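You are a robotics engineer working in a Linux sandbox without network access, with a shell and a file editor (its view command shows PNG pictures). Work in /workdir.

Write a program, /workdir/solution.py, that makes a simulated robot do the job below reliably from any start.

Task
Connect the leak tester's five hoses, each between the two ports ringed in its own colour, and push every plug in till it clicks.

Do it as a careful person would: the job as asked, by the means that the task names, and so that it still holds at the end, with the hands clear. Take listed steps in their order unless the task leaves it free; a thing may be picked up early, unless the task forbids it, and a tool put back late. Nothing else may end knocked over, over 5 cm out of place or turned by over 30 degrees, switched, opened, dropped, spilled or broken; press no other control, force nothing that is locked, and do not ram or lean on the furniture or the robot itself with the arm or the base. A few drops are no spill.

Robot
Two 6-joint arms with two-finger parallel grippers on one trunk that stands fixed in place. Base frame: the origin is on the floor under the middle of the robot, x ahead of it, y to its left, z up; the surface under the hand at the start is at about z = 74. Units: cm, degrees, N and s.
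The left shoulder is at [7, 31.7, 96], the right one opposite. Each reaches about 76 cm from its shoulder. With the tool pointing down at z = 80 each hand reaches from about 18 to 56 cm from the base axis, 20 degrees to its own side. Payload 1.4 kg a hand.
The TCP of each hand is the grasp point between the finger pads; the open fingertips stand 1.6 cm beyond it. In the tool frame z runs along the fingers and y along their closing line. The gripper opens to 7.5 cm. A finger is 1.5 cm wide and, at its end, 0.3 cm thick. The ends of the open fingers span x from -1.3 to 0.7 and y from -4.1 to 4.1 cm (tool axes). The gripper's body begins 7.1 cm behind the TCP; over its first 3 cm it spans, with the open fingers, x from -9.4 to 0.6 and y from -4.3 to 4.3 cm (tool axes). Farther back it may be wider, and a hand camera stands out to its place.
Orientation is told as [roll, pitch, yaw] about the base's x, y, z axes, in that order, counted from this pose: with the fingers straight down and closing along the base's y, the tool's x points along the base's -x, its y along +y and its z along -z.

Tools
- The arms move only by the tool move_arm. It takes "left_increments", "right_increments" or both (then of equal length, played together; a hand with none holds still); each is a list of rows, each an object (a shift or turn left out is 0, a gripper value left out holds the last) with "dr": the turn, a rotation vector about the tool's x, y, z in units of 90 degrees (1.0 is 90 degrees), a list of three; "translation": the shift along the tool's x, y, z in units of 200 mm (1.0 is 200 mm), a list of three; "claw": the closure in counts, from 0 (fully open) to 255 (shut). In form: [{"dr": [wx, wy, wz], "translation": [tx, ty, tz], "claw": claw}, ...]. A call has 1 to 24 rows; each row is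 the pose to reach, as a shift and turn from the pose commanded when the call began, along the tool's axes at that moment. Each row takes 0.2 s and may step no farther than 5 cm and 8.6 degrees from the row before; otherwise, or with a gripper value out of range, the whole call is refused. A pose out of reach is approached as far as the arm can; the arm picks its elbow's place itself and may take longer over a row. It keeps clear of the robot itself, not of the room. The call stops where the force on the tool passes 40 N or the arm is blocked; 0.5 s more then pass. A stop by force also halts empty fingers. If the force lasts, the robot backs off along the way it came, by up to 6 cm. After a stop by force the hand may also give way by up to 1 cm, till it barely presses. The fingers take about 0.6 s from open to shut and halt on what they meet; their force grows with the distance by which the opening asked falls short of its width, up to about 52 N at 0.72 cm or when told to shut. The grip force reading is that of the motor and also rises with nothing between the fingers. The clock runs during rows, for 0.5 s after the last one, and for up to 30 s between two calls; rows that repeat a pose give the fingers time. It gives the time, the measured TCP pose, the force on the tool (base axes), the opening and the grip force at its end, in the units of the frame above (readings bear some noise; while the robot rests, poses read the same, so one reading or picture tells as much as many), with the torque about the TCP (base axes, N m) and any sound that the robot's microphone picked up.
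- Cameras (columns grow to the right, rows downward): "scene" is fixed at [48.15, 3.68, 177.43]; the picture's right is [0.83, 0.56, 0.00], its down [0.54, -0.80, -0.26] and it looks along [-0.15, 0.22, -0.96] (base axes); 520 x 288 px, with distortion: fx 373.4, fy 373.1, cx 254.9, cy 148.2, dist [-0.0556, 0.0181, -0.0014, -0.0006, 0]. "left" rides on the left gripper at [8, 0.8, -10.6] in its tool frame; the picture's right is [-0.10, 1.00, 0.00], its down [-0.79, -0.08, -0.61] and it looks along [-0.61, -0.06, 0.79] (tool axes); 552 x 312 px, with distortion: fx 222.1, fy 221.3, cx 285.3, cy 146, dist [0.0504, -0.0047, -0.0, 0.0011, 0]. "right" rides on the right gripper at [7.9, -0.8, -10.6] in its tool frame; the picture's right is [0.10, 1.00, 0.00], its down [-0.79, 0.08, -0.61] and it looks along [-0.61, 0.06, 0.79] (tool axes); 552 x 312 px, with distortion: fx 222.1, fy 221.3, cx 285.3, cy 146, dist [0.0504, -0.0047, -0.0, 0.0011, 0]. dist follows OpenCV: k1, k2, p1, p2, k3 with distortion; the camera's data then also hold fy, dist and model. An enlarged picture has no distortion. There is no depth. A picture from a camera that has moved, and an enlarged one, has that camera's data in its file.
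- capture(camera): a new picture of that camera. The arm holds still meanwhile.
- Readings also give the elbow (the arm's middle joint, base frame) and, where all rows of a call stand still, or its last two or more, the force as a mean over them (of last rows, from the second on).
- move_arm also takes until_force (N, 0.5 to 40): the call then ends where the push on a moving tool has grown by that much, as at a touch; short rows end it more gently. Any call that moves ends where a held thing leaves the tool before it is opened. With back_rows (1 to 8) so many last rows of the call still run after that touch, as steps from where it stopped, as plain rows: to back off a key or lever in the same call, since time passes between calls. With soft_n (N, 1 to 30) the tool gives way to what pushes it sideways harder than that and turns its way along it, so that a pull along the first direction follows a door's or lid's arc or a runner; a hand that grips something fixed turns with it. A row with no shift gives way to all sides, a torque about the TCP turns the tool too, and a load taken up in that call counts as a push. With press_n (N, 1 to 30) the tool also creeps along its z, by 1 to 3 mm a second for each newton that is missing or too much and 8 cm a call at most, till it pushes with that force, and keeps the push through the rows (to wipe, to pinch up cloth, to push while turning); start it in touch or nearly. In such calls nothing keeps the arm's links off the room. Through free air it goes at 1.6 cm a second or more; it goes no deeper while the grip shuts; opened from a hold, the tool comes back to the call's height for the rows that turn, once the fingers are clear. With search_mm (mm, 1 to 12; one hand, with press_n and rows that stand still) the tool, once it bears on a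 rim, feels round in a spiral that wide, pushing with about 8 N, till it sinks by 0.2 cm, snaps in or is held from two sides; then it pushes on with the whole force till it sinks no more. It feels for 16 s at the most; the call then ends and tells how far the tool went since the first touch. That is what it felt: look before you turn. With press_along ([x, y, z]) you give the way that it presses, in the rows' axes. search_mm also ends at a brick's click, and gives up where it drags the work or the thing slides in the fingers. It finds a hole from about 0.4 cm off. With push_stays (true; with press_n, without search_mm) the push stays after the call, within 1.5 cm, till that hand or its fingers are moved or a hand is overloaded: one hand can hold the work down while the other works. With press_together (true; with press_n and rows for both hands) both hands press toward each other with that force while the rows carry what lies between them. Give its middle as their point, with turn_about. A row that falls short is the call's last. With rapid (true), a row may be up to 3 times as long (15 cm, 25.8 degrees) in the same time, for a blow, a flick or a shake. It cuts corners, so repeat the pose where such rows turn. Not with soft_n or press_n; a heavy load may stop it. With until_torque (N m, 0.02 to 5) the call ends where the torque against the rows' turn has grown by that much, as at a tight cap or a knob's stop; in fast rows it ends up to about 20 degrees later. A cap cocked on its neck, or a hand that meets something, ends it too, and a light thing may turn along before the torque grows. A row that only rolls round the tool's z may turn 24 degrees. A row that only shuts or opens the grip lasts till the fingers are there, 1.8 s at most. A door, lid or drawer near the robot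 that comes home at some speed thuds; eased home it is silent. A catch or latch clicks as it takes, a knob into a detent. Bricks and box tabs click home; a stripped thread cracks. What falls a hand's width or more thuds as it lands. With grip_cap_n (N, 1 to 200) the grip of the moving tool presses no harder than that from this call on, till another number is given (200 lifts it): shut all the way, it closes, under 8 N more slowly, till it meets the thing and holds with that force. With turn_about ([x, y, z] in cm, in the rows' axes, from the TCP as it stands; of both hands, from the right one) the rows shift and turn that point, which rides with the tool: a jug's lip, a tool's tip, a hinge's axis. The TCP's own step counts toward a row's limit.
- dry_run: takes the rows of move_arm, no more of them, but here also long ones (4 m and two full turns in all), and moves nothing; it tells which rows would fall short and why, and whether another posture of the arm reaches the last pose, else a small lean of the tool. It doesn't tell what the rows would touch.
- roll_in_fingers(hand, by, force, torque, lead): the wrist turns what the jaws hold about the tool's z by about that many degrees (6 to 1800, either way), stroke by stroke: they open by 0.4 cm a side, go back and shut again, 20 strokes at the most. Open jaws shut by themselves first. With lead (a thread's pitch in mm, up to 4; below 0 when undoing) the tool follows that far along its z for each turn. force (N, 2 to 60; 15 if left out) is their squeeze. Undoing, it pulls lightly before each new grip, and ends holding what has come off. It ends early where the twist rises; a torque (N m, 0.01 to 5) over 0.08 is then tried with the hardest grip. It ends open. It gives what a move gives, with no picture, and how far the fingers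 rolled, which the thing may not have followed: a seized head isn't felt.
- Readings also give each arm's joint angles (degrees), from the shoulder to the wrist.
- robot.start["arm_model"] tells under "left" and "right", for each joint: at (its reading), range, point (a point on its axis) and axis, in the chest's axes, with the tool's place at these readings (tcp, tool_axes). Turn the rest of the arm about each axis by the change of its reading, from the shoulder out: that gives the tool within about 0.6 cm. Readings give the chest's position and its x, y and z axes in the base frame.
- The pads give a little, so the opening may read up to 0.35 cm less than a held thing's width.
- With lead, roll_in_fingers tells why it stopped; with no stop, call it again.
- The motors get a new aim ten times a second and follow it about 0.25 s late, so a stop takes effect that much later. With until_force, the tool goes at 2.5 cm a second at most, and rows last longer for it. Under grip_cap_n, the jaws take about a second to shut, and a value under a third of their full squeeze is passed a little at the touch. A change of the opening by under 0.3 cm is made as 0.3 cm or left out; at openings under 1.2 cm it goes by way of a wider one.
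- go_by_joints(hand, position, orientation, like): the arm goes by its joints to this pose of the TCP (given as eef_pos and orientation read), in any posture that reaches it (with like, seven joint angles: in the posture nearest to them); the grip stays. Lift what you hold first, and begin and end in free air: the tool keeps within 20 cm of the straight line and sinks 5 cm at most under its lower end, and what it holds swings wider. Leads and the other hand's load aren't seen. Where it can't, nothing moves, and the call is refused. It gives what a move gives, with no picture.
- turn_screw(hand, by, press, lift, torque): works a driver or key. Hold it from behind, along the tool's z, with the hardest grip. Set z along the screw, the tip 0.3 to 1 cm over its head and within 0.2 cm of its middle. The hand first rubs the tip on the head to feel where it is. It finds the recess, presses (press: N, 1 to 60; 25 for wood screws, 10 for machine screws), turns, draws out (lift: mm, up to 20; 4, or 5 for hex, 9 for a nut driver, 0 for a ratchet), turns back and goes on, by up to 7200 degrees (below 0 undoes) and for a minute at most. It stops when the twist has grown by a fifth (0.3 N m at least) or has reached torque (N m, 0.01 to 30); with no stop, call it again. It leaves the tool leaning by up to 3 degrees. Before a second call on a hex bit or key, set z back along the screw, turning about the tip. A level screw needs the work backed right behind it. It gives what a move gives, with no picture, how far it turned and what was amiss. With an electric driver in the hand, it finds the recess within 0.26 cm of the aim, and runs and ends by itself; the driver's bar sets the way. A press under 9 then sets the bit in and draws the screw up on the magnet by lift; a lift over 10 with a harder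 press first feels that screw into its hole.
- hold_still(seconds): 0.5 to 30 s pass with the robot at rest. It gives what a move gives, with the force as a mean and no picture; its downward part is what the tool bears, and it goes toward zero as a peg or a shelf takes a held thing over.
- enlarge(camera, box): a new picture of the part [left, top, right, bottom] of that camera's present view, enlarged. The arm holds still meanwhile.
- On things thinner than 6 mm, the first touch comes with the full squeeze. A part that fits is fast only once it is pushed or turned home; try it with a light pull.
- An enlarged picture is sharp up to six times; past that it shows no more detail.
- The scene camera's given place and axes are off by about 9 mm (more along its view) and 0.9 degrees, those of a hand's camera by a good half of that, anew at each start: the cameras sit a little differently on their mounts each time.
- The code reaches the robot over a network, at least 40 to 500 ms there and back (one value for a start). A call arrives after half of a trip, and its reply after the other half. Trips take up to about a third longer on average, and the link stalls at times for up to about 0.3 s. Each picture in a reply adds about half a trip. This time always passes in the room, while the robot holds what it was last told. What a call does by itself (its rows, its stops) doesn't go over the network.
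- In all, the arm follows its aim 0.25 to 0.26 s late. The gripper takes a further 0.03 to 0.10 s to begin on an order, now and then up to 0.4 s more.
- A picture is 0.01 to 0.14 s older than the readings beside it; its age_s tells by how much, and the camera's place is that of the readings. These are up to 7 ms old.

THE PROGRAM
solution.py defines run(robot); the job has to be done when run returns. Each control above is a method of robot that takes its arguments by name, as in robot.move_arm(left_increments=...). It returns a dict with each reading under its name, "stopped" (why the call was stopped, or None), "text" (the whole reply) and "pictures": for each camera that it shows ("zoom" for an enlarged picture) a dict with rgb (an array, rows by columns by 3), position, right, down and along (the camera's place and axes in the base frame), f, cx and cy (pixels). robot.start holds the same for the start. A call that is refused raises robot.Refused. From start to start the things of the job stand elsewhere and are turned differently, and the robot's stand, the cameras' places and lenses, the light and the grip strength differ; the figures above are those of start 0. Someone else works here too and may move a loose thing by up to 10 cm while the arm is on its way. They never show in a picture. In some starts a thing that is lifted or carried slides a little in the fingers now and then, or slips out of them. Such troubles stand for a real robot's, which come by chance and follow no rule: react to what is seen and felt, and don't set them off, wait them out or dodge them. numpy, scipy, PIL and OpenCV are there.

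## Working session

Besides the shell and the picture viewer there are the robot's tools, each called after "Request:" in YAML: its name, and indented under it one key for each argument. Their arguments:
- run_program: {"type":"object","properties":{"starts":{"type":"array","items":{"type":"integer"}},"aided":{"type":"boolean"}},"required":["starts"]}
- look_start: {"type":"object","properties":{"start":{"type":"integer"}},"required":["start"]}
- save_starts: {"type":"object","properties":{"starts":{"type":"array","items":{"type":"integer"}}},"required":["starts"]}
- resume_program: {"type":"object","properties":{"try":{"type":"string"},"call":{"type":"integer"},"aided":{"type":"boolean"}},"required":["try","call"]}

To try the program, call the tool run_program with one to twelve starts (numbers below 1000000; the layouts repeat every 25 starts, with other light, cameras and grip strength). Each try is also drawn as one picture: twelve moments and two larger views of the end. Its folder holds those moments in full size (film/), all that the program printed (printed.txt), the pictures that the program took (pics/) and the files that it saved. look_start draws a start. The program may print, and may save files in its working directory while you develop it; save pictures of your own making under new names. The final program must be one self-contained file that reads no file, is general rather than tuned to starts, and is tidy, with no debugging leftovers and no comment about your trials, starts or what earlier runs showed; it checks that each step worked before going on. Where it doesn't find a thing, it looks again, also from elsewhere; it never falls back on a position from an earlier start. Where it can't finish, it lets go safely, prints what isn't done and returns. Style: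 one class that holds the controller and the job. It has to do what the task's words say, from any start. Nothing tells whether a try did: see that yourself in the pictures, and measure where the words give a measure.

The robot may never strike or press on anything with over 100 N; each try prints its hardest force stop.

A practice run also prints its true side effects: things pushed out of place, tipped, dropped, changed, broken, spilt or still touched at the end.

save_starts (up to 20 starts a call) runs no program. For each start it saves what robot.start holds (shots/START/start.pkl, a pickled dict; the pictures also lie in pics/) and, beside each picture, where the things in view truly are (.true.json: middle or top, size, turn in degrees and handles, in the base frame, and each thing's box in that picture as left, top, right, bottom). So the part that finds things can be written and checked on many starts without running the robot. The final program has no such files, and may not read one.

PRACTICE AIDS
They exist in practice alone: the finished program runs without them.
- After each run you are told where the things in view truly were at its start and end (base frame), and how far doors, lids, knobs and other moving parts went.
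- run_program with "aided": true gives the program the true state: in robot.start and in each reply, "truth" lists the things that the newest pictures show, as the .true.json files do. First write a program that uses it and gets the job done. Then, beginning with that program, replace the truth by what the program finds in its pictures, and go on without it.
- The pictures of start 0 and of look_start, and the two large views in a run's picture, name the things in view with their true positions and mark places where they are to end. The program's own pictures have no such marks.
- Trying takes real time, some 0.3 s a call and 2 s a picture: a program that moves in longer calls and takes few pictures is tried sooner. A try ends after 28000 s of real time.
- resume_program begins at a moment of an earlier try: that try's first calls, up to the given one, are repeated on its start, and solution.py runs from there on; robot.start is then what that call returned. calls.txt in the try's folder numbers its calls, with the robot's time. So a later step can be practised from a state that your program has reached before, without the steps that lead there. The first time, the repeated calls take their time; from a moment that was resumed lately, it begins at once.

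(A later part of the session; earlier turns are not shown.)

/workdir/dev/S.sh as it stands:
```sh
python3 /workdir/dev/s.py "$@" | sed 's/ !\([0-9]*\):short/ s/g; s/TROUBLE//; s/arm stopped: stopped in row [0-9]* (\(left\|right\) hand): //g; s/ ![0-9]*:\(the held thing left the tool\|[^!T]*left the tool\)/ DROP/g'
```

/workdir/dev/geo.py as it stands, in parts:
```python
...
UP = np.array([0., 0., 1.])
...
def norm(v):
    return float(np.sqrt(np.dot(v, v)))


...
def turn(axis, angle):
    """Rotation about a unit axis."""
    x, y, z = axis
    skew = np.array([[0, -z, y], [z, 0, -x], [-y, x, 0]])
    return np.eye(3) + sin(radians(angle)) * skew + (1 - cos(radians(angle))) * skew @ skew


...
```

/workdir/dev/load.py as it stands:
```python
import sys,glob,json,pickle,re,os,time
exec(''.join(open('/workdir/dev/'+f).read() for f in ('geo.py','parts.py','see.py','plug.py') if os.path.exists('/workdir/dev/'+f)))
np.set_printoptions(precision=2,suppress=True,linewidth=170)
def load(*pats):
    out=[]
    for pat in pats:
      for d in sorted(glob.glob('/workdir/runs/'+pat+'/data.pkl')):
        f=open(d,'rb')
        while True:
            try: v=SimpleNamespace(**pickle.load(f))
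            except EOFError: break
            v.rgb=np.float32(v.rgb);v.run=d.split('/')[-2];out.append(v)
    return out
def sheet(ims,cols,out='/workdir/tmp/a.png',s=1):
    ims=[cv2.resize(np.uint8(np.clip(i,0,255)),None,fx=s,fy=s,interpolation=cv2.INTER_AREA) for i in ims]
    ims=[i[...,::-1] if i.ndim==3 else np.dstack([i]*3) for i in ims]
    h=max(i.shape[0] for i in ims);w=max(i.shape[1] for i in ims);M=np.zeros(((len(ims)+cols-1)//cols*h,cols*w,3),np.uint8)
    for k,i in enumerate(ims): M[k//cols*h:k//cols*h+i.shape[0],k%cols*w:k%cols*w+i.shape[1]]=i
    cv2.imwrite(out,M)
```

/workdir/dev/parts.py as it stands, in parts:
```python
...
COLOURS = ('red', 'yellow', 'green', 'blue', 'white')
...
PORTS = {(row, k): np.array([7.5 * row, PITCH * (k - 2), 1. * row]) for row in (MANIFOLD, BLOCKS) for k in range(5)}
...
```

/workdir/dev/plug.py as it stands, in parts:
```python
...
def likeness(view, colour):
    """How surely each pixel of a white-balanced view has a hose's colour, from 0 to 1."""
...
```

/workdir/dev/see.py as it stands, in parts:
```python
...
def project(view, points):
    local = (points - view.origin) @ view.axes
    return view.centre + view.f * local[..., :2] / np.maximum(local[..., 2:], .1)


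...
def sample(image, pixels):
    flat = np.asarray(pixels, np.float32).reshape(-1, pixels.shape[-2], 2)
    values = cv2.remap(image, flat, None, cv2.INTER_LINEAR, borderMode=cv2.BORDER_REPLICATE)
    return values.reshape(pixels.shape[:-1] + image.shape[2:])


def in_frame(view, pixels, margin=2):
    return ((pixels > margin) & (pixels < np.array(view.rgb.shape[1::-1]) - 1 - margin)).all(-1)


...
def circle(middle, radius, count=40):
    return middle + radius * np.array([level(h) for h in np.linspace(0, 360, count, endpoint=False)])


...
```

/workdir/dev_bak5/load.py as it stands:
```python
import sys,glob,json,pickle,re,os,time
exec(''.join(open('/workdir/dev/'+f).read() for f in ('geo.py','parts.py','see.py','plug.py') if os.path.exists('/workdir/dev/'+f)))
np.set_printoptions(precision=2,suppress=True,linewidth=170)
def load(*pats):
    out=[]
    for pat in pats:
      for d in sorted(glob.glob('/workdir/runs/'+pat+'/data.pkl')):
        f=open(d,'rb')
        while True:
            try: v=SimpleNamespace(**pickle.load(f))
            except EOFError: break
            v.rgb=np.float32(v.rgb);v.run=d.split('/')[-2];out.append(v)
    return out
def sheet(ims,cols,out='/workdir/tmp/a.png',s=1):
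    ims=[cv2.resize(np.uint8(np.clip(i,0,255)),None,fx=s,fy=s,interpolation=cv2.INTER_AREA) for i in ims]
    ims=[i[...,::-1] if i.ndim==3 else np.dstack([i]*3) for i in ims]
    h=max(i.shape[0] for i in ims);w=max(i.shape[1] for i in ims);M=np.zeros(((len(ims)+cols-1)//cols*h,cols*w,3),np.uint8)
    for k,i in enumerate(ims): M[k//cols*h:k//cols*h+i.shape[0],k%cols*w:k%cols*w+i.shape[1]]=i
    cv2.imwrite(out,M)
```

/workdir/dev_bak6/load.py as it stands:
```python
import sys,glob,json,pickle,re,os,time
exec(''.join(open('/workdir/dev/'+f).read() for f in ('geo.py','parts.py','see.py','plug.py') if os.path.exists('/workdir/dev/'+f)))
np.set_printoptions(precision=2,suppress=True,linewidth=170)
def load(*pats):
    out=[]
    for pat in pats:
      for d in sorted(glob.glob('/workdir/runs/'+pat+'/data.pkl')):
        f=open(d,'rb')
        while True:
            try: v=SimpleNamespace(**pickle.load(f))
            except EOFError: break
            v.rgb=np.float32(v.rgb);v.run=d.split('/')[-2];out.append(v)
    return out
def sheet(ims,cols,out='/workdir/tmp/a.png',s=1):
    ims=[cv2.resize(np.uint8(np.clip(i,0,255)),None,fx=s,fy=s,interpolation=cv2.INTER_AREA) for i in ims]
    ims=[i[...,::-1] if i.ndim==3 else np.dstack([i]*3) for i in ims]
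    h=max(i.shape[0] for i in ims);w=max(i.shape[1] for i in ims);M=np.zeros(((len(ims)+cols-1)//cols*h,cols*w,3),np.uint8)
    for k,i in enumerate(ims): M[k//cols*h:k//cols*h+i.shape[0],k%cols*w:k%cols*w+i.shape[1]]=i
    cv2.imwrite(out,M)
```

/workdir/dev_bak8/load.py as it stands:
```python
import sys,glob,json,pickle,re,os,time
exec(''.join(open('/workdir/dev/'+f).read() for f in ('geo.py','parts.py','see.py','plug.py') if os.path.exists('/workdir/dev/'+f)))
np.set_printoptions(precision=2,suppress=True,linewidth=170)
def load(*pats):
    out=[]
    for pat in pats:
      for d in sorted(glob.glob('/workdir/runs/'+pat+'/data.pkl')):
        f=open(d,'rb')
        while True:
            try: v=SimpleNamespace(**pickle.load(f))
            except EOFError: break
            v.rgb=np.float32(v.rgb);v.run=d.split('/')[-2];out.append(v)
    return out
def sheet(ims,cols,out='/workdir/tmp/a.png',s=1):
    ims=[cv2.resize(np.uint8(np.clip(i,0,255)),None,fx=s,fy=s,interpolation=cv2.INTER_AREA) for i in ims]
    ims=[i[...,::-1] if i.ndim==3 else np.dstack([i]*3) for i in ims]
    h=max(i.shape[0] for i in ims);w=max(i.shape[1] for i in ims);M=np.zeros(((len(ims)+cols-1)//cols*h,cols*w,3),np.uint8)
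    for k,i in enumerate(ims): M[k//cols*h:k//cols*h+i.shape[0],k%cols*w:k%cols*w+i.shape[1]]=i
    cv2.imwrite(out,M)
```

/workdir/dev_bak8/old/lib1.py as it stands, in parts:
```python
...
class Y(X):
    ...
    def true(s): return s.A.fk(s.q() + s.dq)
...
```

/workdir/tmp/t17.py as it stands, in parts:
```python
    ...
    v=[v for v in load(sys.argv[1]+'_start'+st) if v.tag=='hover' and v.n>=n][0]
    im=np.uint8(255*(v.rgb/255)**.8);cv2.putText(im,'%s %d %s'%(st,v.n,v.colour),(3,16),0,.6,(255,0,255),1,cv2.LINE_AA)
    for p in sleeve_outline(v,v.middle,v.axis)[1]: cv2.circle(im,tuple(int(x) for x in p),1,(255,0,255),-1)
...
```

```bash
cd /workdir; cat dev/l.py; python3 dev/l.py 034 25:603-621 | grep -v "err" | cut -c1-170; python3 dev/l.py 034 45:566-591 | grep -v "err" | cut -c1-170; cat tmp/t20.py
```

```text
import sys,re,glob
for a in sys.argv[2:]:
    st,r=a.split(':'); lo,hi=[int(x) for x in r.split('-')]; n=0; print('##',a)
    for l in open(glob.glob('/workdir/runs/%s_start%s/log.txt'%(sys.argv[1],st))[0]):
        m=re.match(r'  \. (\d+)',l)
        if m: n=int(m[1])
        if lo<=n<=hi and not l.startswith(('  . err','  . pic','  . side')):
            l=re.sub(r' t [\d.]+ w \d+| q \[.*?\]|; the comm.*','',l.strip()); print(re.sub(r'\s+',' ',l).replace('[ ','[').replace(' ]',']')[:170])
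## 25:603-621
. 604 pad [25.24 13.21 5.46] lag [0. 0.3 0.7] F [0.6, 0.2, 0.4] op 2.6 left joints allow a turn about the tool's z of: [110.0, -130.0]
. 606 pad [27.61 6.04 3.97] lag [-0.1 0.2 0.2] F [-2.4, 0.6, -0.4] op 2.6 left joints allow a turn about the tool's z of: [140.0, -100.0]
measured red [25.07 10.03 -3.85] [-0.99 0.15 0.02]
. 608 pad [26.13 9.23 0.5] lag [0.1 -0. 0.7] F [0.8, -0.1, 0.7] op 2.6 left joints allow a turn about the tool's z of: [100.0, -140.0]
hover 1.5 [-0.15 0.15 0.] cost 5.255227786838258 lift 0.1526329767635275
. 610 pad [25.51 10.02 -1.94] lag [0. -0.2 0.] F [-0.3, -0.2, 1.4] op 2.6 left joints allow a turn about the tool's z of: [100.0, -140.0]
. 611 pad [25.54 9.75 -2.35] lag [0.2 0.2 0.6] F [-0.2, 0.5, -0.1] op 2.6 left joints allow a turn about the tool's z of: [100.0, -140.0]
. 612 pad [25.23 9.99 -3.86] lag [0.4 -0.3 0.9] F [2.4, -1.2, 4.3] op 2.6 left joints allow a turn about the tool's z of: [100.0, -140.0]
grasp at [-0.12 -0.18 0.1] dz -0.1548040200644749 shift [-0.06 0.15 -0.]
. 613 pad [25.14 10.09 -3.98] lag [0.3 -0.2 0.8] F [-1.2, -1.0, 2.0] op 1.33 left joints allow a turn about the tool's z of: [100.0, -140.0]
. 614 pad [25.15 10.1 -3.96] lag [0.3 -0.2 0.8] F [1.2, 0.0, 1.4] op 1.28 left joints allow a turn about the tool's z of: [100.0, -140.0]
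picked 1.28 [2.21 0. 1.68] 76
. 615 pad [25.58 6.96 21.16] lag [-0. -0.1 -0.5] F [1.6, -0.1, 0.8] op 1.26 left joints allow a turn about the tool's z of: [100.0, -130.0]
held red score 0.77 share 0.7 tip [2.58 -0.15 1.55] lean [75.33 0.83]
. 617 pad [23.55 7.03 -1.09] lag [0.4 0.1 0.6] F [0.2, 0.1, 0.5] op 1.26 left joints allow a turn about the tool's z of: [100.0, -140.0]
. 618 pad [23.46 6.96 -1.21] lag [0.3 0. 0.5] F [-1.2, -0.4, 0.7] op 1.34 left joints allow a turn about the tool's z of: [100.0, -140.0]
. 619 pad [21.39 6.9 -0.67] lag [2.1 0.2 0.4] F [3.8, -1.6, -1.4] op 1.36 left joints allow a turn about the tool's z of: [100.0, -140.0]
pivot 1 47 -28 2.5 short -0.13 dz -0.25
. 620 pad [20.98 7.06 -0.38] lag [1.2 0.4 -0.1] F [0.4, -0.5, -2.3] op 0.0 stopped in row 7 (left hand): the held thing left the tool
TROUBLE the arm stopped: stopped in row 7 (left hand): the held thing left the tool
## 45:566-591
. 566 pad [29.32 29.98 -0.01] lag [0.3 0.1 1.2] F [0.7, 0.1, 0.0] op 2.6 right joints allow a turn about the tool's z of: [90.0, -140.0]
hover 1.4 [-0.15 -0. 0.] cost 5.5 lift 0.36197040773419076
. 568 pad [30.36 30.85 -1.93] lag [0.3 -0.1 0.9] F [-1.3, -1.9, -0.6] op 2.6 right joints allow a turn about the tool's z of: [90.0, -140.0]
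. 569 pad [30.39 30.86 -2.13] lag [0.3 0. 0.9] F [0.3, -0.5, 0.0] op 2.6 right joints allow a turn about the tool's z of: [90.0, -140.0]
. 570 pad [30.32 30.75 -2.32] lag [0.3 0.1 0.8] F [1.6, 1.5, 0.7] op 2.6 right joints allow a turn about the tool's z of: [90.0, -140.0]
. 571 pad [31.23 31.01 -3.48] lag [0.2 0.3 1.3] F [-2.7, -1.3, 1.4] op 2.6 right joints allow a turn about the tool's z of: [90.0, -140.0]
grasp at [-0.17 -0.17 0.] dz 0.06522375610838083 shift [-0.25 -0.01 -0.]
. 572 pad [31.25 30.99 -3.55] lag [0.2 0.2 1.2] F [-1.8, -1.0, 1.6] op 1.31 right joints allow a turn about the tool's z of: [90.0, -140.0]
. 574 pad [31.25 31.01 -3.55] lag [0.2 0.3 1.2] F [-1.7, -1.6, 0.5] op 1.24 right joints allow a turn about the tool's z of: [90.0, -140.0]
picked 1.24 [1.82 0. -0.63] 125
. 575 pad [26.13 0.27 -1.91] lag [0.4 0.4 1.] F [0.3, 0.7, 2.7] op 1.24 right joints allow a turn about the tool's z of: [20.0, -40.0]
. 576 pad [25.96 0.09 -2.2] lag [0.2 0.2 0.7] F [1.7, -0.2, 1.4] op 1.36 right joints allow a turn about the tool's z of: [20.0, -40.0]
. 577 pad [25.84 0.41 -4.34] lag [0.7 -0.3 2.5] F [0.4, 0.5, 4.1] op 1.36 right joints allow a turn about the tool's z of: [20.0, -40.0]
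regrip [-0.15 0.23 -0.54] [26. -0. -3.9] [-0.01 -1. 0.]
. 578 pad [25.72 0.3 -4.15] lag [0.1 -0.1 0.7] F [-2.2, -1.8, 0.8] op 1.36 right joints allow a turn about the tool's z of: [20.0, -40.0]
. 579 pad [25.73 0.32 -4.15] lag [0.1 -0.1 0.7] F [-2.2, -1.2, 1.3] op 1.36 right joints allow a turn about the tool's z of: [20.0, -40.0]
. 581 pad [25.7 0.38 -4.14] lag [0.1 -0.1 0.7] F [-2.0, -1.0, 0.7] op 1.27 right joints allow a turn about the tool's z of: [20.0, -40.0]
picked 1.27 [1.92 0. 2.2] 64
. 582 pad [25.64 14.17 21.36] lag [-0.1 -0.2 -0.8] F [1.7, 0.2, -0.2] op 1.27 right joints allow a turn about the tool's z of: [90.0, -140.0]
held green score 1.03 share 0.64 tip [2.96 0.01 1.99] lean [71.75 0.24]
. 585 pad [23.57 14.15 -0.61] lag [0.2 0. 0.8] F [0.4, -0.2, 0.3] op 1.27 right joints allow a turn about the tool's z of: [90.0, -140.0]
. 587 pad [23.5 14.22 -0.82] lag [0.2 0.1 0.6] F [0.2, 0.1, 0.0] op 1.36 right joints allow a turn about the tool's z of: [90.0, -140.0]
. 588 pad [21.61 14.13 -0.18] lag [2. 0.2 0.6] F [3.6, -0.2, -0.2] op 1.36 right joints allow a turn about the tool's z of: [90.0, -140.0]
pivot 1 44 -28 2.5 short -0.08 dz -0.21
. 590 pad [19.9 13.74 0.05] lag [0.3 0.1 0.5] F [-1.7, -0.7, -0.4] op 0.0 stopped in row 10 (right hand): the held thing left the tool
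TROUBLE the arm stopped: stopped in row 10 (right hand): the held thing left the tool
exec(open('/workdir/dev/load.py').read())
# crops of held views with the true plug in tool axes (approx.)
ims=[]
for a in sys.argv[2:]:
    st,r=a.split(':'); lo,hi=[int(x) for x in r.split('-')]
    for v in load(sys.argv[1]+'_start'+st):
        if v.tag!='held' or not lo<=v.n<=hi: continue
        T=[x for x in v.truth if x['name']==v.colour+' plug'];T=min(T,key=lambda x:norm(x['centre']-v.p)) if T else None
        loc=(np.array(T['centre'])-v.p)@v.R if T else np.zeros(3)
        im=np.uint8(255*(np.clip(v.rgb[:,176:376],0,255)/255)**.7)
        cv2.putText(im,'%s:%d'%(st,v.n),(3,14),0,.5,(255,0,255),1,cv2.LINE_AA)
        cv2.putText(im,'%.1f %.1f t%s o%.2f'%(loc[0],loc[2],T and T['tilt'],v.opening),(3,305),0,.45,(255,0,255),1,cv2.LINE_AA)
        ims.append(im)
sheet(ims[:24],8)
```

```bash
cd /workdir; cat > tmp/t32.py <<'E'
exec(open('/workdir/dev/load.py').read())
ims=[]
for a in sys.argv[3:]:
    s,tags,r=a.split(':'); lo,hi=map(int,r.split('-'))
    for v in load(sys.argv[1]+'_start'+s):
        if v.tag in tags.split(',') and lo<=v.n<=hi:
            im=np.uint8(255*(v.rgb/255)**.8);cv2.putText(im,'%s %d %s'%(s,v.n,v.tag),(3,20),0,.8,(255,0,255),2,cv2.LINE_AA);ims.append(im)
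sheet(ims[:20],4,s=float(sys.argv[2]))
E
python3 tmp/t32.py 034 .65 25:survey,hover,held:597-620 25:survey,hover,held:746-770 45:survey,hover,held:504-590
```

```text
(no output)
```

View /workdir/tmp/a.png

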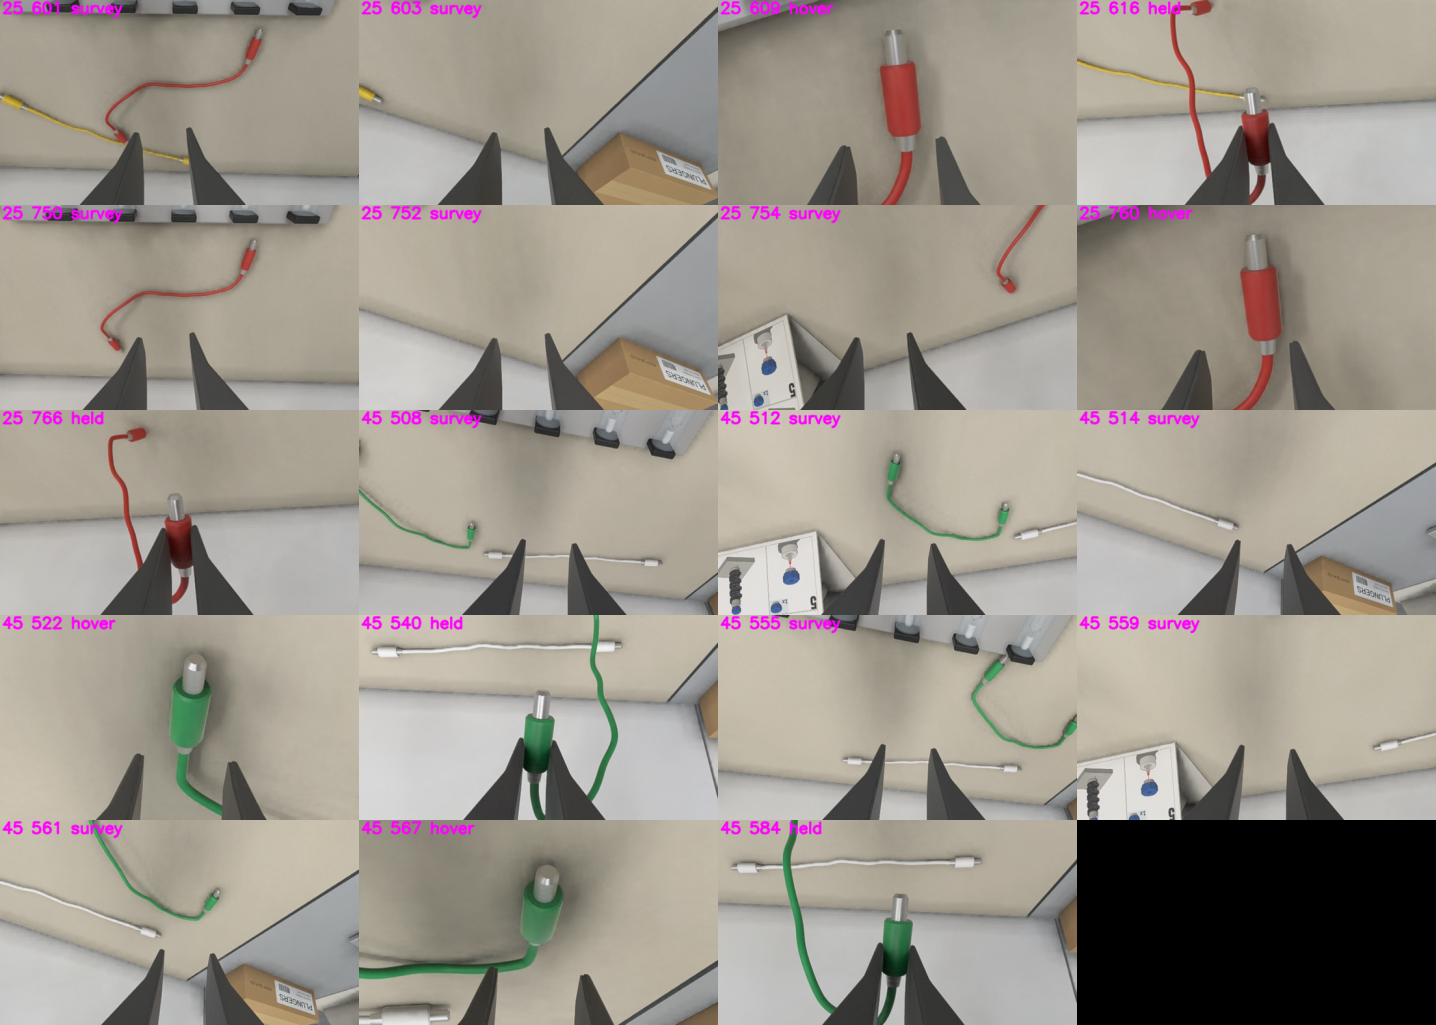

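```bash
cd /workdir; for s in 42 32 33 26 47 49 30; do sh dev/S.sh "034_start$s" | grep -v -E "^[0-9]+\([0-9]\) [A-Z]\[[^]]*\]( hov[^ ]*)?( c[0-9])?( φ[0-9~]*)? (C C|F[0-9.]* F[0-9.]*( F)?) φ[-0-9~?]* (approach [-0-9. ]*)?φ[-0-9~?]* (x )?OK2[17]$" | cut -c1-330; done; python3 dev/l.py 034 35:628-635 | cut -c1-120; grep -B6 "passed its limit" runs/034_start33/log.txt | grep -v err | head -5 | cut -c1-150
```

```text
#### 034_start42 band 27.2 {'red': 0.0, 'yellow': 0.0, 'green': 0.0, 'blue': 0.0, 'white': -3.0} follow(3.0,1.9,-7.5) follow(1.1,-0.5,3.4)
61(0) Y[28,-8 h92 d-2] back(0.3,-0.1,0.7) at(0.2,0.3,-0.7) T74:something keeps hand off yellow plug
124(1) B[27,-18 h-28 d46] F F φ14 approach 30 0 6 2.2 φ14 x X33(-0.5,-0.1,-1.3) g0.6 approach 30 20 3 2.0 φ11 OK27
347(5) G[30,12 h1 d44] c4 F F0.4 F φ11 approach 30 15 3 2.0 φ10 x x g-0.7 approach 30 -10 3 1.7 φ12 OK21
447(6) Y[28,-8 h88 d-1] back(0.5,-0.1,0.7) at(0.2,0.5,-0.7) T460:something keeps hand off yellow plug
464(6) Y[28,-8 h88 d0] back(0.5,-0.1,0.7) at(0.2,0.5,-0.7) T477:something keeps hand off yellow plug
481(6) Y[28,-8 h92 d-1] back(0.4,-0.1,0.7) at(0.2,0.4,-0.7) T496:something keeps hand off yellow plug
693(10) seats [] END 10 924.8
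#### 034_start32
114(2) G[24,-15 h92 d0] φ65 C C φ17 φ-13? !159:the tool changed by as much as was asked OK21 hooked [0.6, 0.3, -0.7]
164(3) G[30,15 h13 d39] c5 at(-0.2,0.3,-0.5) F F T191:has left fingers
195(3) G[22,0 h63 d62] c6 rg-0.4 F F0.6 F0.5 F φ8 φ6 OK21
257(4) B[28,20 h112 d0] at(0.0,0.5,-0.3) rg0.2 φ59~ C DROP T290:he
379(6) W[41,-12 h-65 d0] c5 rg0.1 φ65? C DROP T416:he
421(6) B[50,-23 h50 d1] c9 rg0.1 φ64 DROP T459:he
508(7) B[29,-22 h-27 d16] F F φ7 φ8~ x g0.3 x !570:the tool changed by as much as was asked OK21 hooked [0.1, 0.3, -1.2] !573:the tool changed by as much as was asked hooked [0.4, 0.1, -0.6]
578(8) W[51,4 h150 d0] T592:white is out of reach
597(8) W[51,4 h150 d1] hov1.0(-0.5,0.1) c12 DROP T627:he
632(8) T653:white was lost from sight
658(8) W[48,7 h-26 d0] c8 laid out [28.86 13.77 -1.11]
694(8) W[29,15 h99 d2] φ64 C C φ14 φ15 x !746:the tool changed by as much as was asked OK27 hooked [-0.4, 0.4, -2.0]
801(10) seats [(1, 2)] END 10 1183.3
#### 034_start33
34(0) G[24,-5 h81 d0] rg-0.7 φ85 C C φ33 φ32 OK21
76(1) G[29,15 h25 d46] hov0.6(1.2,-0.6) c8 T82:green has moved
158(3) B[27,-14 h-60 d49] c7 F F φ9 φ8~ x g0.4 x OK21
205(4) R[31,2 h-86 d0] c3 rg-0.8 φ66 C C φ25 φ8~ X27(-1.1,-0.1,-1.1) g0.3 x OK21
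269(5) R[31,11 h-11 d45] hov0.7(0.5,0.3) c8 T281:red was missed
285(5) R[32,12 h9 d15] c4 F F0.9 F0.6 F φ22 φ24~ OK21
325(6) W[32,-12 h-119 d0] c4 rg-0.6 φ68~ C C φ26 φ25~ OK21
371(7) W[30,0 h-7 d36] c6 F F φ-1? φ3? X33(-0.2,-0.1,-1.9) g1.4 φ-1? !418:heard: snap X27(-0.0,-0.0,-1.3) T418:f !421:the tool changed by as much as was asked hooked [1.5, 0.1, -0.8] !423:heard: pop
428(7) seats [(1, 1), (0, 3), (0, 0), (1, 1), (0, 3), (1, 1), (0, 0), (1, 1)] W[27,-2 h48 d32] c3 F F φ4? φ2? OK21
471(8) Y[39,4 h88 d0] c7 rg-0.2 φ62 C C φ27 φ27~ X27(-1.2,0.2,-1.0) x x x !544:the tool changed by as much as was asked OK21 hooked [0.9, 0.9, -1.6] !547:the tool changed by as much as was asked hooked [0.4, 0.9, -0.3]
551(9) Y[32,-12 h0 d34] hov1.5(-0.6,-0.0) c6 F F φ7 φ8 x g0.5 OK21
593(10) seats [(1, 2)] END 10 1170.7
#### 034_start26
129(2) B[25,7 h-92 d0] hov1.5(-0.8,-0.1) c3 !147:heard: thud T147:he
430(8) Y[41,-25 h-140 d1] hov1.4(-0.6,-0.6) c8 rg-0.5 φ67 C C φ14 φ-14 OK21
491(9) Y[29,-9 h10 d40] c5 F F φ5 φ6 x !539:the tool changed by as much as was asked OK21 hooked [0.6, 0.1, 0.3] !542:the tool changed by as much as was asked hooked [-0.1, -0.5, -0.8]
547(10) seats [] END 10 779.9
#### 034_start47 band 26.0 {'red': 0.0, 'yellow': 0.0, 'green': 8.8, 'blue': 10.0, 'white': -1.1} B[24,5 h-80 d0] laid out [30.45 14.15 -1.28] band 26.0 {'red': 0.0, 'yellow': 0.0, 'green': 9.0, 'blue': 10.6, 'white': -1.4} B[33,6 h86 d0] laid out [30.71 14.08 -1.52] band 26.0 {'red': 0.0, 'yellow': 0.0, 'green': 9.0, 'white': -
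208(2) Y[29,1 h71 d1] φ72 C C φ3 φ3 x g-0.4 x OK21
259(3) Y[31,-9 h4 d35] F0.5 F F φ11 φ11 x g0.3 OK21
459(8) B[25,-20 h-167 d0] c4 φ77 C C φ30 φ33 s x g0.6 back(-0.7,-0.3,-0.3) s x back(-1.0,-0.5,-0.4) s x back(-1.3,-0.6,-0.4) x back(-1.6,-0.7,-0.4) s x back(-1.8,-0.8,-0.4) x back(-2.1,-0.9,-0.4) x φ27~ s s X33(-0.2,-0.0,0.6) g-0.5 s s s X33(-0.2,-0.0,-0.5) g0.7 φ30~ OK21
584(9) B[22,-3 h82 d78] hov0.5(-1.2,-0.5) c14 T611:blue has moved
616(9) B[23,1 h84 d32] F F φ11 φ11 x x OK27
668(10) seats [] END 10 1184.7
#### 034_start49 band 26.6 {'red': 2.8, 'yellow': 0.0, 'green': 7.4, 'blue': 7.8, 'white': -2.1} B[27,-0 h-81 d0] laid out [31.18 14.21 -1.33] band 26.6 {'red': 0.0, 'yellow': 0.0, 'green': 6.9, 'blue': 8.4, 'white': -1.6} B[32,4 h73 d0] laid out [31.64 20.25 -1.12] band 26.6 {'red': 0.0, 'yellow': 0.0, 'green': 6.5, 'white': -1
161(1) B[26,-25 h-28 d44] c4 F F0.7 F0.5 F φ7 approach 30 0 3 1.2 φ7 x g0.3 OK27
364(5) W[29,-2 h-41 d34] hov1.0(0.1,-0.5) F F0.5 F φ11 approach 30 -25 3 2.0 φ11 x g0.3 OK21
460(7) Y[28,3 h21 d47] F0.5 F F φ6 approach 30 0 3 1.0 φ6 x g0.4 OK21
543(9) R[31,7 h-14 d42] F0.6 F F F φ3 φ4 OK21
575(10) seats [] END 10 923.3
#### 034_start30 band 26.1 {'red': 0.0, 'yellow': 0.0, 'green': 6.8, 'blue': 4.0, 'white': -1.5} G[25,-17 h91 d0] laid out [30.76 14.12 -1.42] band 26.1 {'red': 0.0, 'yellow': 0.0, 'green': 0.0, 'blue': 3.8, 'white': -2.2} B[26,-7 h-88 d0] laid out [30.54 2.19 -1.38] band 26.1 {'red': 0.0, 'yellow': 0.0, 'green': 0.0, 'blue': 10
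177(1) B[19,-27 h17 d61] F0.7 F F φ20 approach 30 35 0 1.8 φ20 x g0.5 x g0.6 approach 30 10 3 1.7 φ17 OK27
431(5) G[28,17 h4 d46] c5 T443:green was missed
536(7) R[30,13 h6 d40] c5 F0.7 F0.5 F F φ9 φ9 OK21
671(10) seats [(1, 2)] END 10 959.2
## 35:628-635
. 628 pad [34.69 -32.4 3.89] lag [-0.2 0.2 -0.8] F [1.1, 0.1, 0.3] op 2.66 left joints allow a turn about the tool's z o
measured red [38.33 -30.3 -3.6] [0.36 -0.93 0.01]
. 630 pad [34.73 -30.16 -1.13] lag [-0.2 -0. 0.1] F [0.0, 0.1, 0.6] op 2.66 left joints allow a turn about the tool's z 
hover 1.5 [-0.45 0.3 0.] cost 13.0 lift 0.483876580352927
. 632 pad [37.04 -29.58 -2.07] lag [0. -0.2 0.7] F [-1.1, -0.2, 1.5] op 2.66 left joints allow a turn about the tool's z
. 633 pad [36.98 -29.53 -2.38] lag [-0. -0.1 0.5] F [-1.6, -0.3, 1.5] op 2.66 left joints allow a turn about the tool's 
. 634 pad [37.56 -29.7 -2.55] lag [-0.7 -0.3 1.6] F [-0.3, -0.2, 0.3] op 2.66 stopped in row 4 (left hand): the force on
TROUBLE the arm stopped: stopped in row 4 (left hand): the force on the tool passed its limit at 40 N (the readings are 
  . 416 t 795.6 w 1505 pad [  0.12 -14.7    1.39] lag [0.9 0.5 2.7] F [0.4, -0.4, 18.3] op 1.25 q [-25.  24. 115.  41.  91.  28.]  right joints allow 
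push 21 [-0.08 -0.13 -1.02] False [0.4, -0.4, 18.3]
  . 417 t 797.0 w 1510 pad [  0.16 -14.6    1.13] lag [1.1 0.5 3.4] F [0.7, -0.6, 22.7] op 1.25 q [-25.  24. 116.  40.  91.  28.]  right joints allow 
push 27 [-0.03 -0.04 -1.28] False [0.7, -0.6, 22.7]
  . 418 t 798.5 w 1515 pad [  0.17 -14.55   1.14] lag [1.5 0.7 4.8] F [2.3, 0.7, 2.2] op 1.25 q [-25.  24. 116.  40.  90.  28.] stopped in row 4 (righ
```

```bash
cd /workdir; python3 tmp/t20.py 034 45:190-260 25:930-990
```

```text
(no output)
```

View /workdir/tmp/a.png

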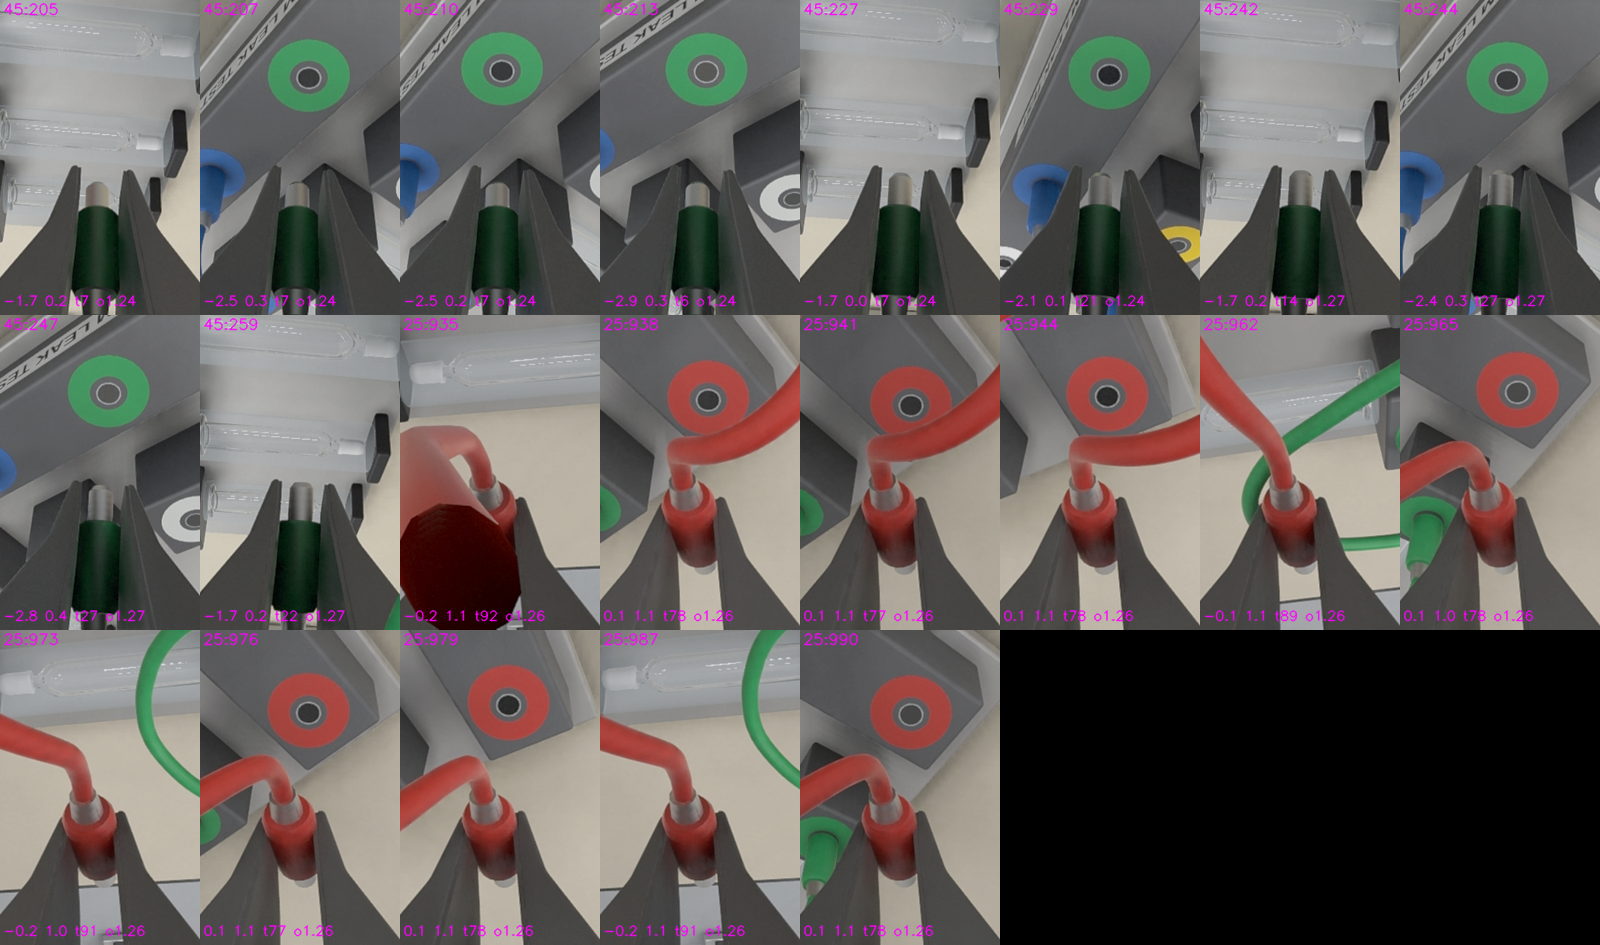

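```bash
cd /workdir; cat > tmp/t33.py <<'E'
import json,glob,numpy as np
for s in range(25):
    T=[]
    for f in glob.glob(f'shots/{s}/pics/*.true.json'):
        d=json.load(open(f)); T+=d if isinstance(d,list) else d.get('things',d)
    P={}
    for t in T:
        if t['name'].endswith(' plug'): P.setdefault(t['name'][0],set()).add(tuple(t.get('centre') or t.get('middle')))
    ys=np.mean([p[1] for v in P.values() for p in v]); b=np.array([7,31.7*np.sign(ys)])
    te=[t for t in T if 'tester' in t['name']]
    print(s,'tester',te and np.round(te[0]['centre'][0]-8.8,1),' '.join('%s:%s'%(c,'/'.join('%.0f'%r for r in sorted(np.linalg.norm(np.array(p[:2])-b) for p in v))) for c,v in P.items()))
E
python3 tmp/t33.py; for r in 25 30 47 49 35 42 46; do echo -n "$r: "; grep -E "^(pull|follow)" runs/034_start$r/log.txt | awk '/^pull/{last=$2; next} {if(last!="") printf "%s ", last; last=""}'; echo; done; python3 dev/l.py 034 46:643-664 | cut -c1-130
```

```text
0 tester [] b:46/56 r:35/42 w:51/58 g:39/46 y:54/59
1 tester [] b:47/61 r:46/50 w:57/68 g:51/57 y:63/65
2 tester 26.4 b:44/54 r:61/66 w:63/67 g:48/60 y:50/69
3 tester 25.0 b:43/58 r:54/60 w:51/65 g:45/56 y:48/58
4 tester [] b:43/55 r:62/63 w:59/64 g:54/61 y:50/62
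5 tester 19.4 b:38/51 r:52/55 w:43/57 g:39/56 y:55/55
6 tester 22.2 b:43/56 r:52/65 w:39/49 g:40/56 y:61/62
7 tester [] b:52/59 r:46/57 w:59/63 g:43/60 y:47/64
8 tester 33.8 b:54/67 r:57/69 w:58/74 g:50/54 y:66/69
9 tester [] b:48/62 r:48/57 w:55/69 g:49/56 y:53/61
10 tester 18.8 b:37/55 r:42/56 w:55/56 g:48/55 y:42/59
11 tester [] b:54/67 r:58/71 w:65/75 g:54/54 y:59/62
12 tester 25.9 b:43/58 r:47/59 w:58/63 g:43/55 y:52/56
13 tester [] b:44/50 r:60/62 w:63/67 g:50/61 y:57/68
14 tester [] b:52/61 r:60/62 w:67/69 g:50/64 y:54/71
15 tester [] b:54/58 r:50/60 w:64/66 g:48/70 y:55/65
16 tester [] b:40/54 r:55/62 w:53/64 g:41/54 y:45/58
17 tester [] b:40/58 r:52/61 w:45/64 g:50/55 y:43/53
18 tester 34.9 b:54/67 r:57/69 w:62/72 g:54/54 y:65/68
19 tester 18.5 b:48/53 r:41/54 w:59/60 g:36/48 y:56/59
20 tester [] b:48/62 r:56/70 w:71/74 g:52/61 y:57/64
21 tester 19.5 b:49/53 r:42/56 w:45/59 g:39/60 y:52/53
22 tester [] b:37/50 r:47/49 w:51/61 g:38/50 y:43/46
23 tester 23.9 b:43/53 r:53/61 w:52/64 g:44/56 y:56/63
24 tester 16.9 b:37/52 r:43/49 w:45/63 g:37/48 y:51/59
25: 36 27 
30: 27 33 30 
47: 30 27 
49: 27 30 
35: 27 33 
42: 27 27 
46: 27 27 
## 46:643-664
. 643 pad [0.32 7.38 1.71] lag [0.8 0.7 0.7] F [1.1, 0.8, 7.5] op 1.27 left joints allow a turn about the tool's z of: [130.0, -90
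push 7 [-0.01 0.01 -0.64] False [1.1, 0.8, 7.5]
. 644 pad [0.33 7.31 1.52] lag [1.6 1.1 1.1] F [0.3, -1.2, 13.9] op 1.27 left joints allow a turn about the tool's z of: [130.0, -
push 14 [-0. -0.07 -0.83] False [0.3, -1.2, 13.9]
. 645 pad [0.3 7.34 1.06] lag [2. 1.6 1.3] F [1.3, -0.4, 18.5] op 1.27 left joints allow a turn about the tool's z of: [130.0, -50
push 21 [-0.04 -0.05 -1.28] True [1.3, -0.4, 18.5]
. 646 pad [0.26 7.47 1.13] lag [0. -0.1 -0.2] F [1.4, -0.3, -0.9] op 1.27 left joints allow a turn about the tool's z of: [130.0, 
. 647 pad [0.43 7.65 1.25] lag [0.2 0.1 -0.1] F [0.4, -0.9, 0.8] op 2.58 left joints allow a turn about the tool's z of: [130.0, -
. 648 pad [-1.23 6.41 6.67] lag [-1.5 -1.3 -11.9] F [0.8, 0.4, -1.9] op 2.58 stopped in row 4 (left hand): the force on the tool c
hooked [0.1, 0.6, -0.5]
. 650 pad [2.26 9.87 4.35] lag [-0.9 -0.8 -0.2] F [-1.9, -1.7, -1.1] op 2.58 left joints allow a turn about the tool's z of: [130.
. 651 pad [0.17 8.27 6.96] lag [-3.1 -2. -11.5] F [1.1, -0.1, -0.5] op 2.58 stopped in row 2 (left hand): the force on the tool ch
hooked [0.9, 0.8, -0.5]
. 653 pad [4.24 7.64 4.91] lag [-1.3 -0.1 -0.1] F [-2.5, 1.8, -1.1] op 2.55 left joints allow a turn about the tool's z of: [140.0
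. 654 pad [1.35 6.43 7.81] lag [-4. -1.1 -10.7] F [-1.1, 0.3, -0.8] op 2.56 stopped in row 2 (left hand): the force on the tool ch
hooked [0.7, 0.1, -0.5]
. 656 pad [1.02 6.85 5.39] lag [2.7 1.3 0.4] F [4.9, 1.8, -1.8] op 2.55 left joints allow a turn about the tool's z of: [130.0, -7
. 657 pad [1.71 7.3 5.37] lag [3.7 1.8 4.1] F [0.3, -0.4, -0.4] op 2.58 stopped in row 1 (left hand): the force on the tool change
hooked [-0.4, -0.3, 0.3]
. 659 pad [5.16 7.6 3.87] lag [-6.2 -2. -0.2] F [-11.6, -0.9, -0.8] op 2.53 left joints allow a turn about the tool's z of: [140.0
. 660 pad [3.51 7.12 4.96] lag [-7.8 -2.4 -13.3] F [-1.8, 0.3, -0.2] op 2.56 stopped in row 2 (left hand): the force on the tool c
hooked [-0.9, -0.1, 0.1]
. 662 pad [3.39 7.26 18.31] lag [-0. 0.1 -0.5] F [-0.3, -0.6, -0.4] op 2.58 left joints allow a turn about the tool's z of: [130.0
== mark 664 [(0, 0), (0, 1), (0, 2), (0, 3), (0, 4), (1, 0), (1, 1), (1, 2), (1, 3), (1, 4)]
```

```bash
cd /workdir; python3 tmp/t32.py 034 .8 46:held,tester:640-680 32:tester:800-812
```

```text
(no output)
```

View /workdir/tmp/a.png

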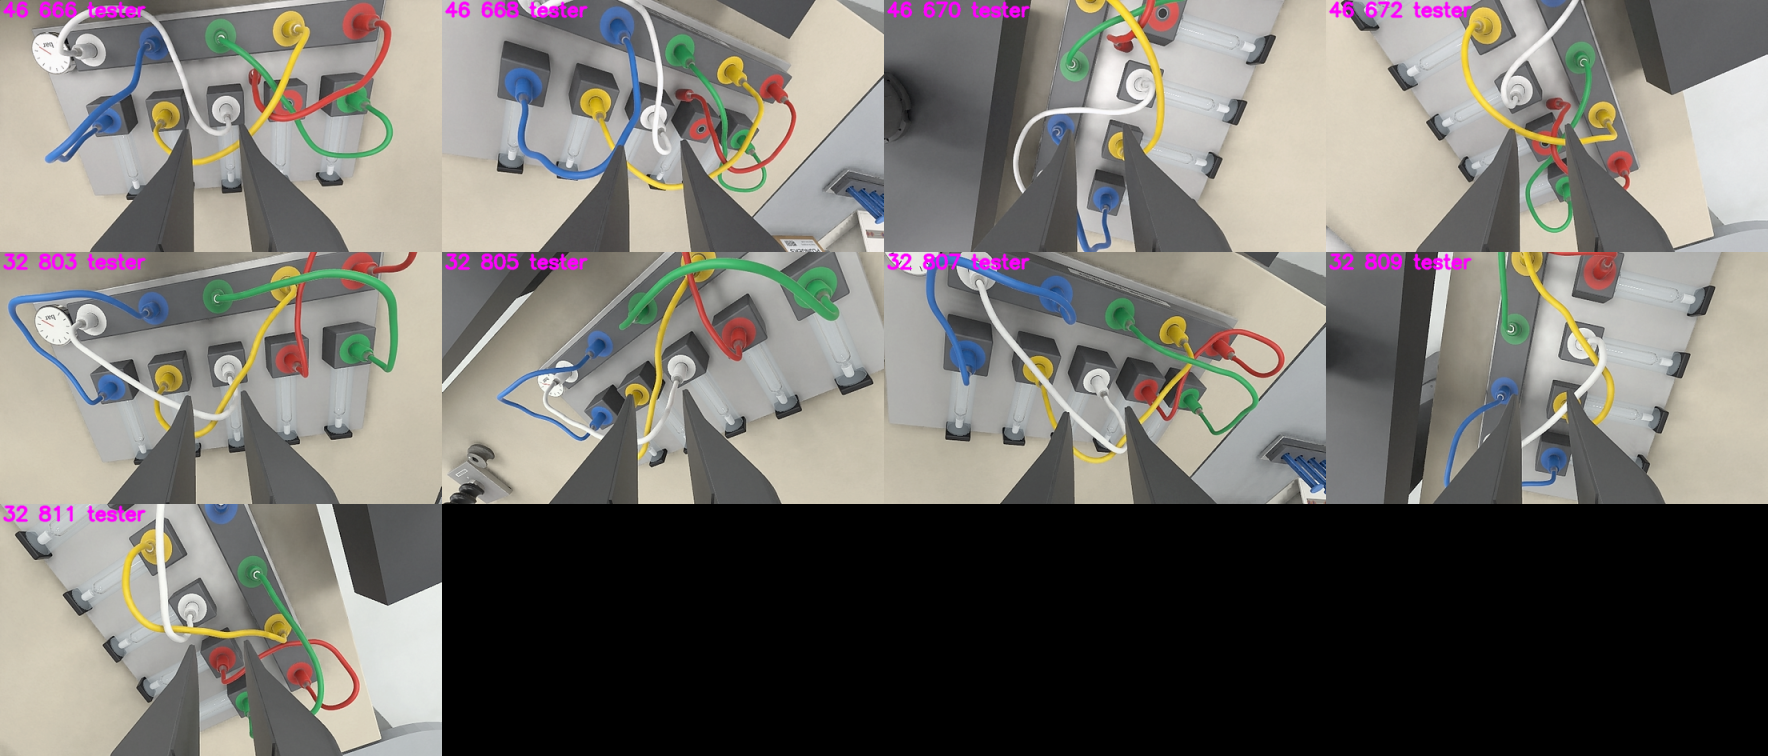

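```bash
cd /workdir; sed -n 1,30p dev/see.py | grep -v '^$'; sed -n 115,159p dev/see.py; cat > tmp/t34.py <<'E'
exec(open('/workdir/dev/load.py').read())
NAMES={(1,0):'blue',(1,1):'yellow',(1,2):'white',(1,3):'red',(1,4):'green',(0,0):'white',(0,1):'blue',(0,2):'green',(0,3):'yellow',(0,4):'red'}
def hole_shown(view, sures, colour, port):
    bare = 1 - np.max(list(sures.values()), 0)
    places = port + np.array([(x, y, 0) for x, y in product(np.arange(-.6, .61, .1), repeat=2)])[:, None]
    disc = np.concatenate([circle(np.zeros(3), r, 8) for r in (.15, .35, .5)])
    def shown(image, pts):
        px = project(view, places + pts)
        return (sample(image, px) * in_frame(view, px)).mean(1)
    a = shown(bare, disc); b = shown(sures[colour], circle(np.zeros(3), .9, 16)); c = shown(sures[colour], circle(np.zeros(3), 1.3, 16)); d = shown(sures[colour], circle(np.zeros(3), 1.95, 16))
    s = a + (b + c) / 2 - 1 - .5 * d
    return s.max()
R=[]
for v in load('032_*','034_*'):
    if v.tag!='tester' or not v.seated: continue
    o,yaw=v.tester; sures={c:likeness(v,c) for c in COLOURS}
    for key,c in NAMES.items():
        port=o+PORTS[key]@turn(UP,yaw).T
        s=hole_shown(v,sures,c,port)
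        R.append((v.run,v.n,key,c,key in v.seated,s,len(v.seated)))
pickle.dump(R,open('tmp/holes.pkl','wb'))
for c in COLOURS:
    for se in (True,False):
        x=np.array([r[5] for r in R if r[3]==c and r[4]==se])
        if len(x): print(c,'seated' if se else 'empty ',len(x),np.percentile(x,[0,5,25,50,75,95,99,100]).round(2))
for r in sorted([r for r in R if r[4]],key=lambda r:-r[5])[:14]: print(r[:4],round(r[5],2))
print([ (r[1],round(r[5],2)) for r in R if r[0]=='034_start46' and r[2]==(1,3)])
E
python3 tmp/t34.py
```

```text
# ---------------------------------------------------------------- pictures
def project(view, points):
    local = (points - view.origin) @ view.axes
    return view.centre + view.f * local[..., :2] / np.maximum(local[..., 2:], .1)
def rays(view, pixels):
    local = (np.asarray(pixels, float) - view.centre) / view.f
    return np.concatenate([local, np.ones_like(local[..., :1])], -1) @ view.axes.T
def on_plane(view, pixels, height):
    way = rays(view, pixels)
    return view.origin + way * (height - view.origin[2]) / np.minimum(way[..., 2:], -.05)
def sample(image, pixels):
    flat = np.asarray(pixels, np.float32).reshape(-1, pixels.shape[-2], 2)
    values = cv2.remap(image, flat, None, cv2.INTER_LINEAR, borderMode=cv2.BORDER_REPLICATE)
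    return values.reshape(pixels.shape[:-1] + image.shape[2:])
def in_frame(view, pixels, margin=2):
    return ((pixels > margin) & (pixels < np.array(view.rgb.shape[1::-1]) - 1 - margin)).all(-1)
def tint(rgb, colour):
def circle(middle, radius, count=40):
    return middle + radius * np.array([level(h) for h in np.linspace(0, 360, count, endpoint=False)])


def fit_tester(rings):
    """Origin, yaw and port colours of the tester, if the rings show enough of it."""
    if len(rings) < 6:
        return None
    places = np.array([place for _, place in rings])
    steps = [b - a for a, b in product(places, places) if abs(b[0] - a[0]) < 3.5 and 5 < b[1] - a[1] < 9]
    if len(steps) < 4:
        return None
    yaw = bearing(np.sum(steps, 0)) - 90
    local = places @ turn(UP, yaw)
    if np.ptp(local[:, 0]) < 5 or np.ptp(local[:, 1]) < 3.5 * PITCH:
        return None
    keys = [(int(x > (local[:, 0].min() + local[:, 0].max()) / 2), round(4 * (y - local[:, 1].min()) / np.ptp(local[:, 1])))
            for x, y, _ in local]
    model = np.array([PORTS[key] for key in keys]) @ turn(UP, yaw).T
    origin = (places - model).mean(0)
    ports = {(key[0], colour): key for key, (colour, _) in zip(keys, rings)}
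    if len(set(ports.values())) < len(rings) or np.abs(places - model - origin)[:, :2].max() > 2.5:
        return None
    return origin, yaw, ports


def fit_ring(view, colour, middle):
    """Middle of a ring near an expected place, from what shows of its rim; None if too little does."""
    scale = view.f / ((middle - view.origin) @ view.axes[:, 2])
    coarse, height = tint(view.rgb, colour), middle[2]
    for image, reach, least in ((coarse, .7, .01), (coarse, .3, .01), (view.rgb, .1, 3)):
        pixels = project(view, circle(middle, RING_RADIUS))
        normals = (np.roll(pixels, 1, 0) - np.roll(pixels, -1, 0))[:, ::-1] * [1, -1]
        normals *= np.sign(((pixels - pixels.mean(0)) * normals).sum()) / np.linalg.norm(normals, axis=1)[:, None]
        offsets, slopes = find_edges(image, pixels, normals, reach * scale)
        rim = (pixels + normals * offsets[:, None])[(slopes > least) & in_frame(view, pixels)]
        if len(rim) < 16:
            return None

        def misses(x):
            return np.r_[np.linalg.norm(on_plane(view, rim, x[2]) - x, axis=1) - RING_RADIUS, (x[2] - height) * (.5 + 10 * (reach > .1))]

        fit = least_squares(misses, middle, loss='cauchy', f_scale=reach / 4)
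        middle = fit.x
    return middle if np.sum(np.abs(fit.fun) < .06) > 20 and abs(middle[2] - height) < .6 else Nonebash: 10094 Killed                     python3 tmp/t34.py
```

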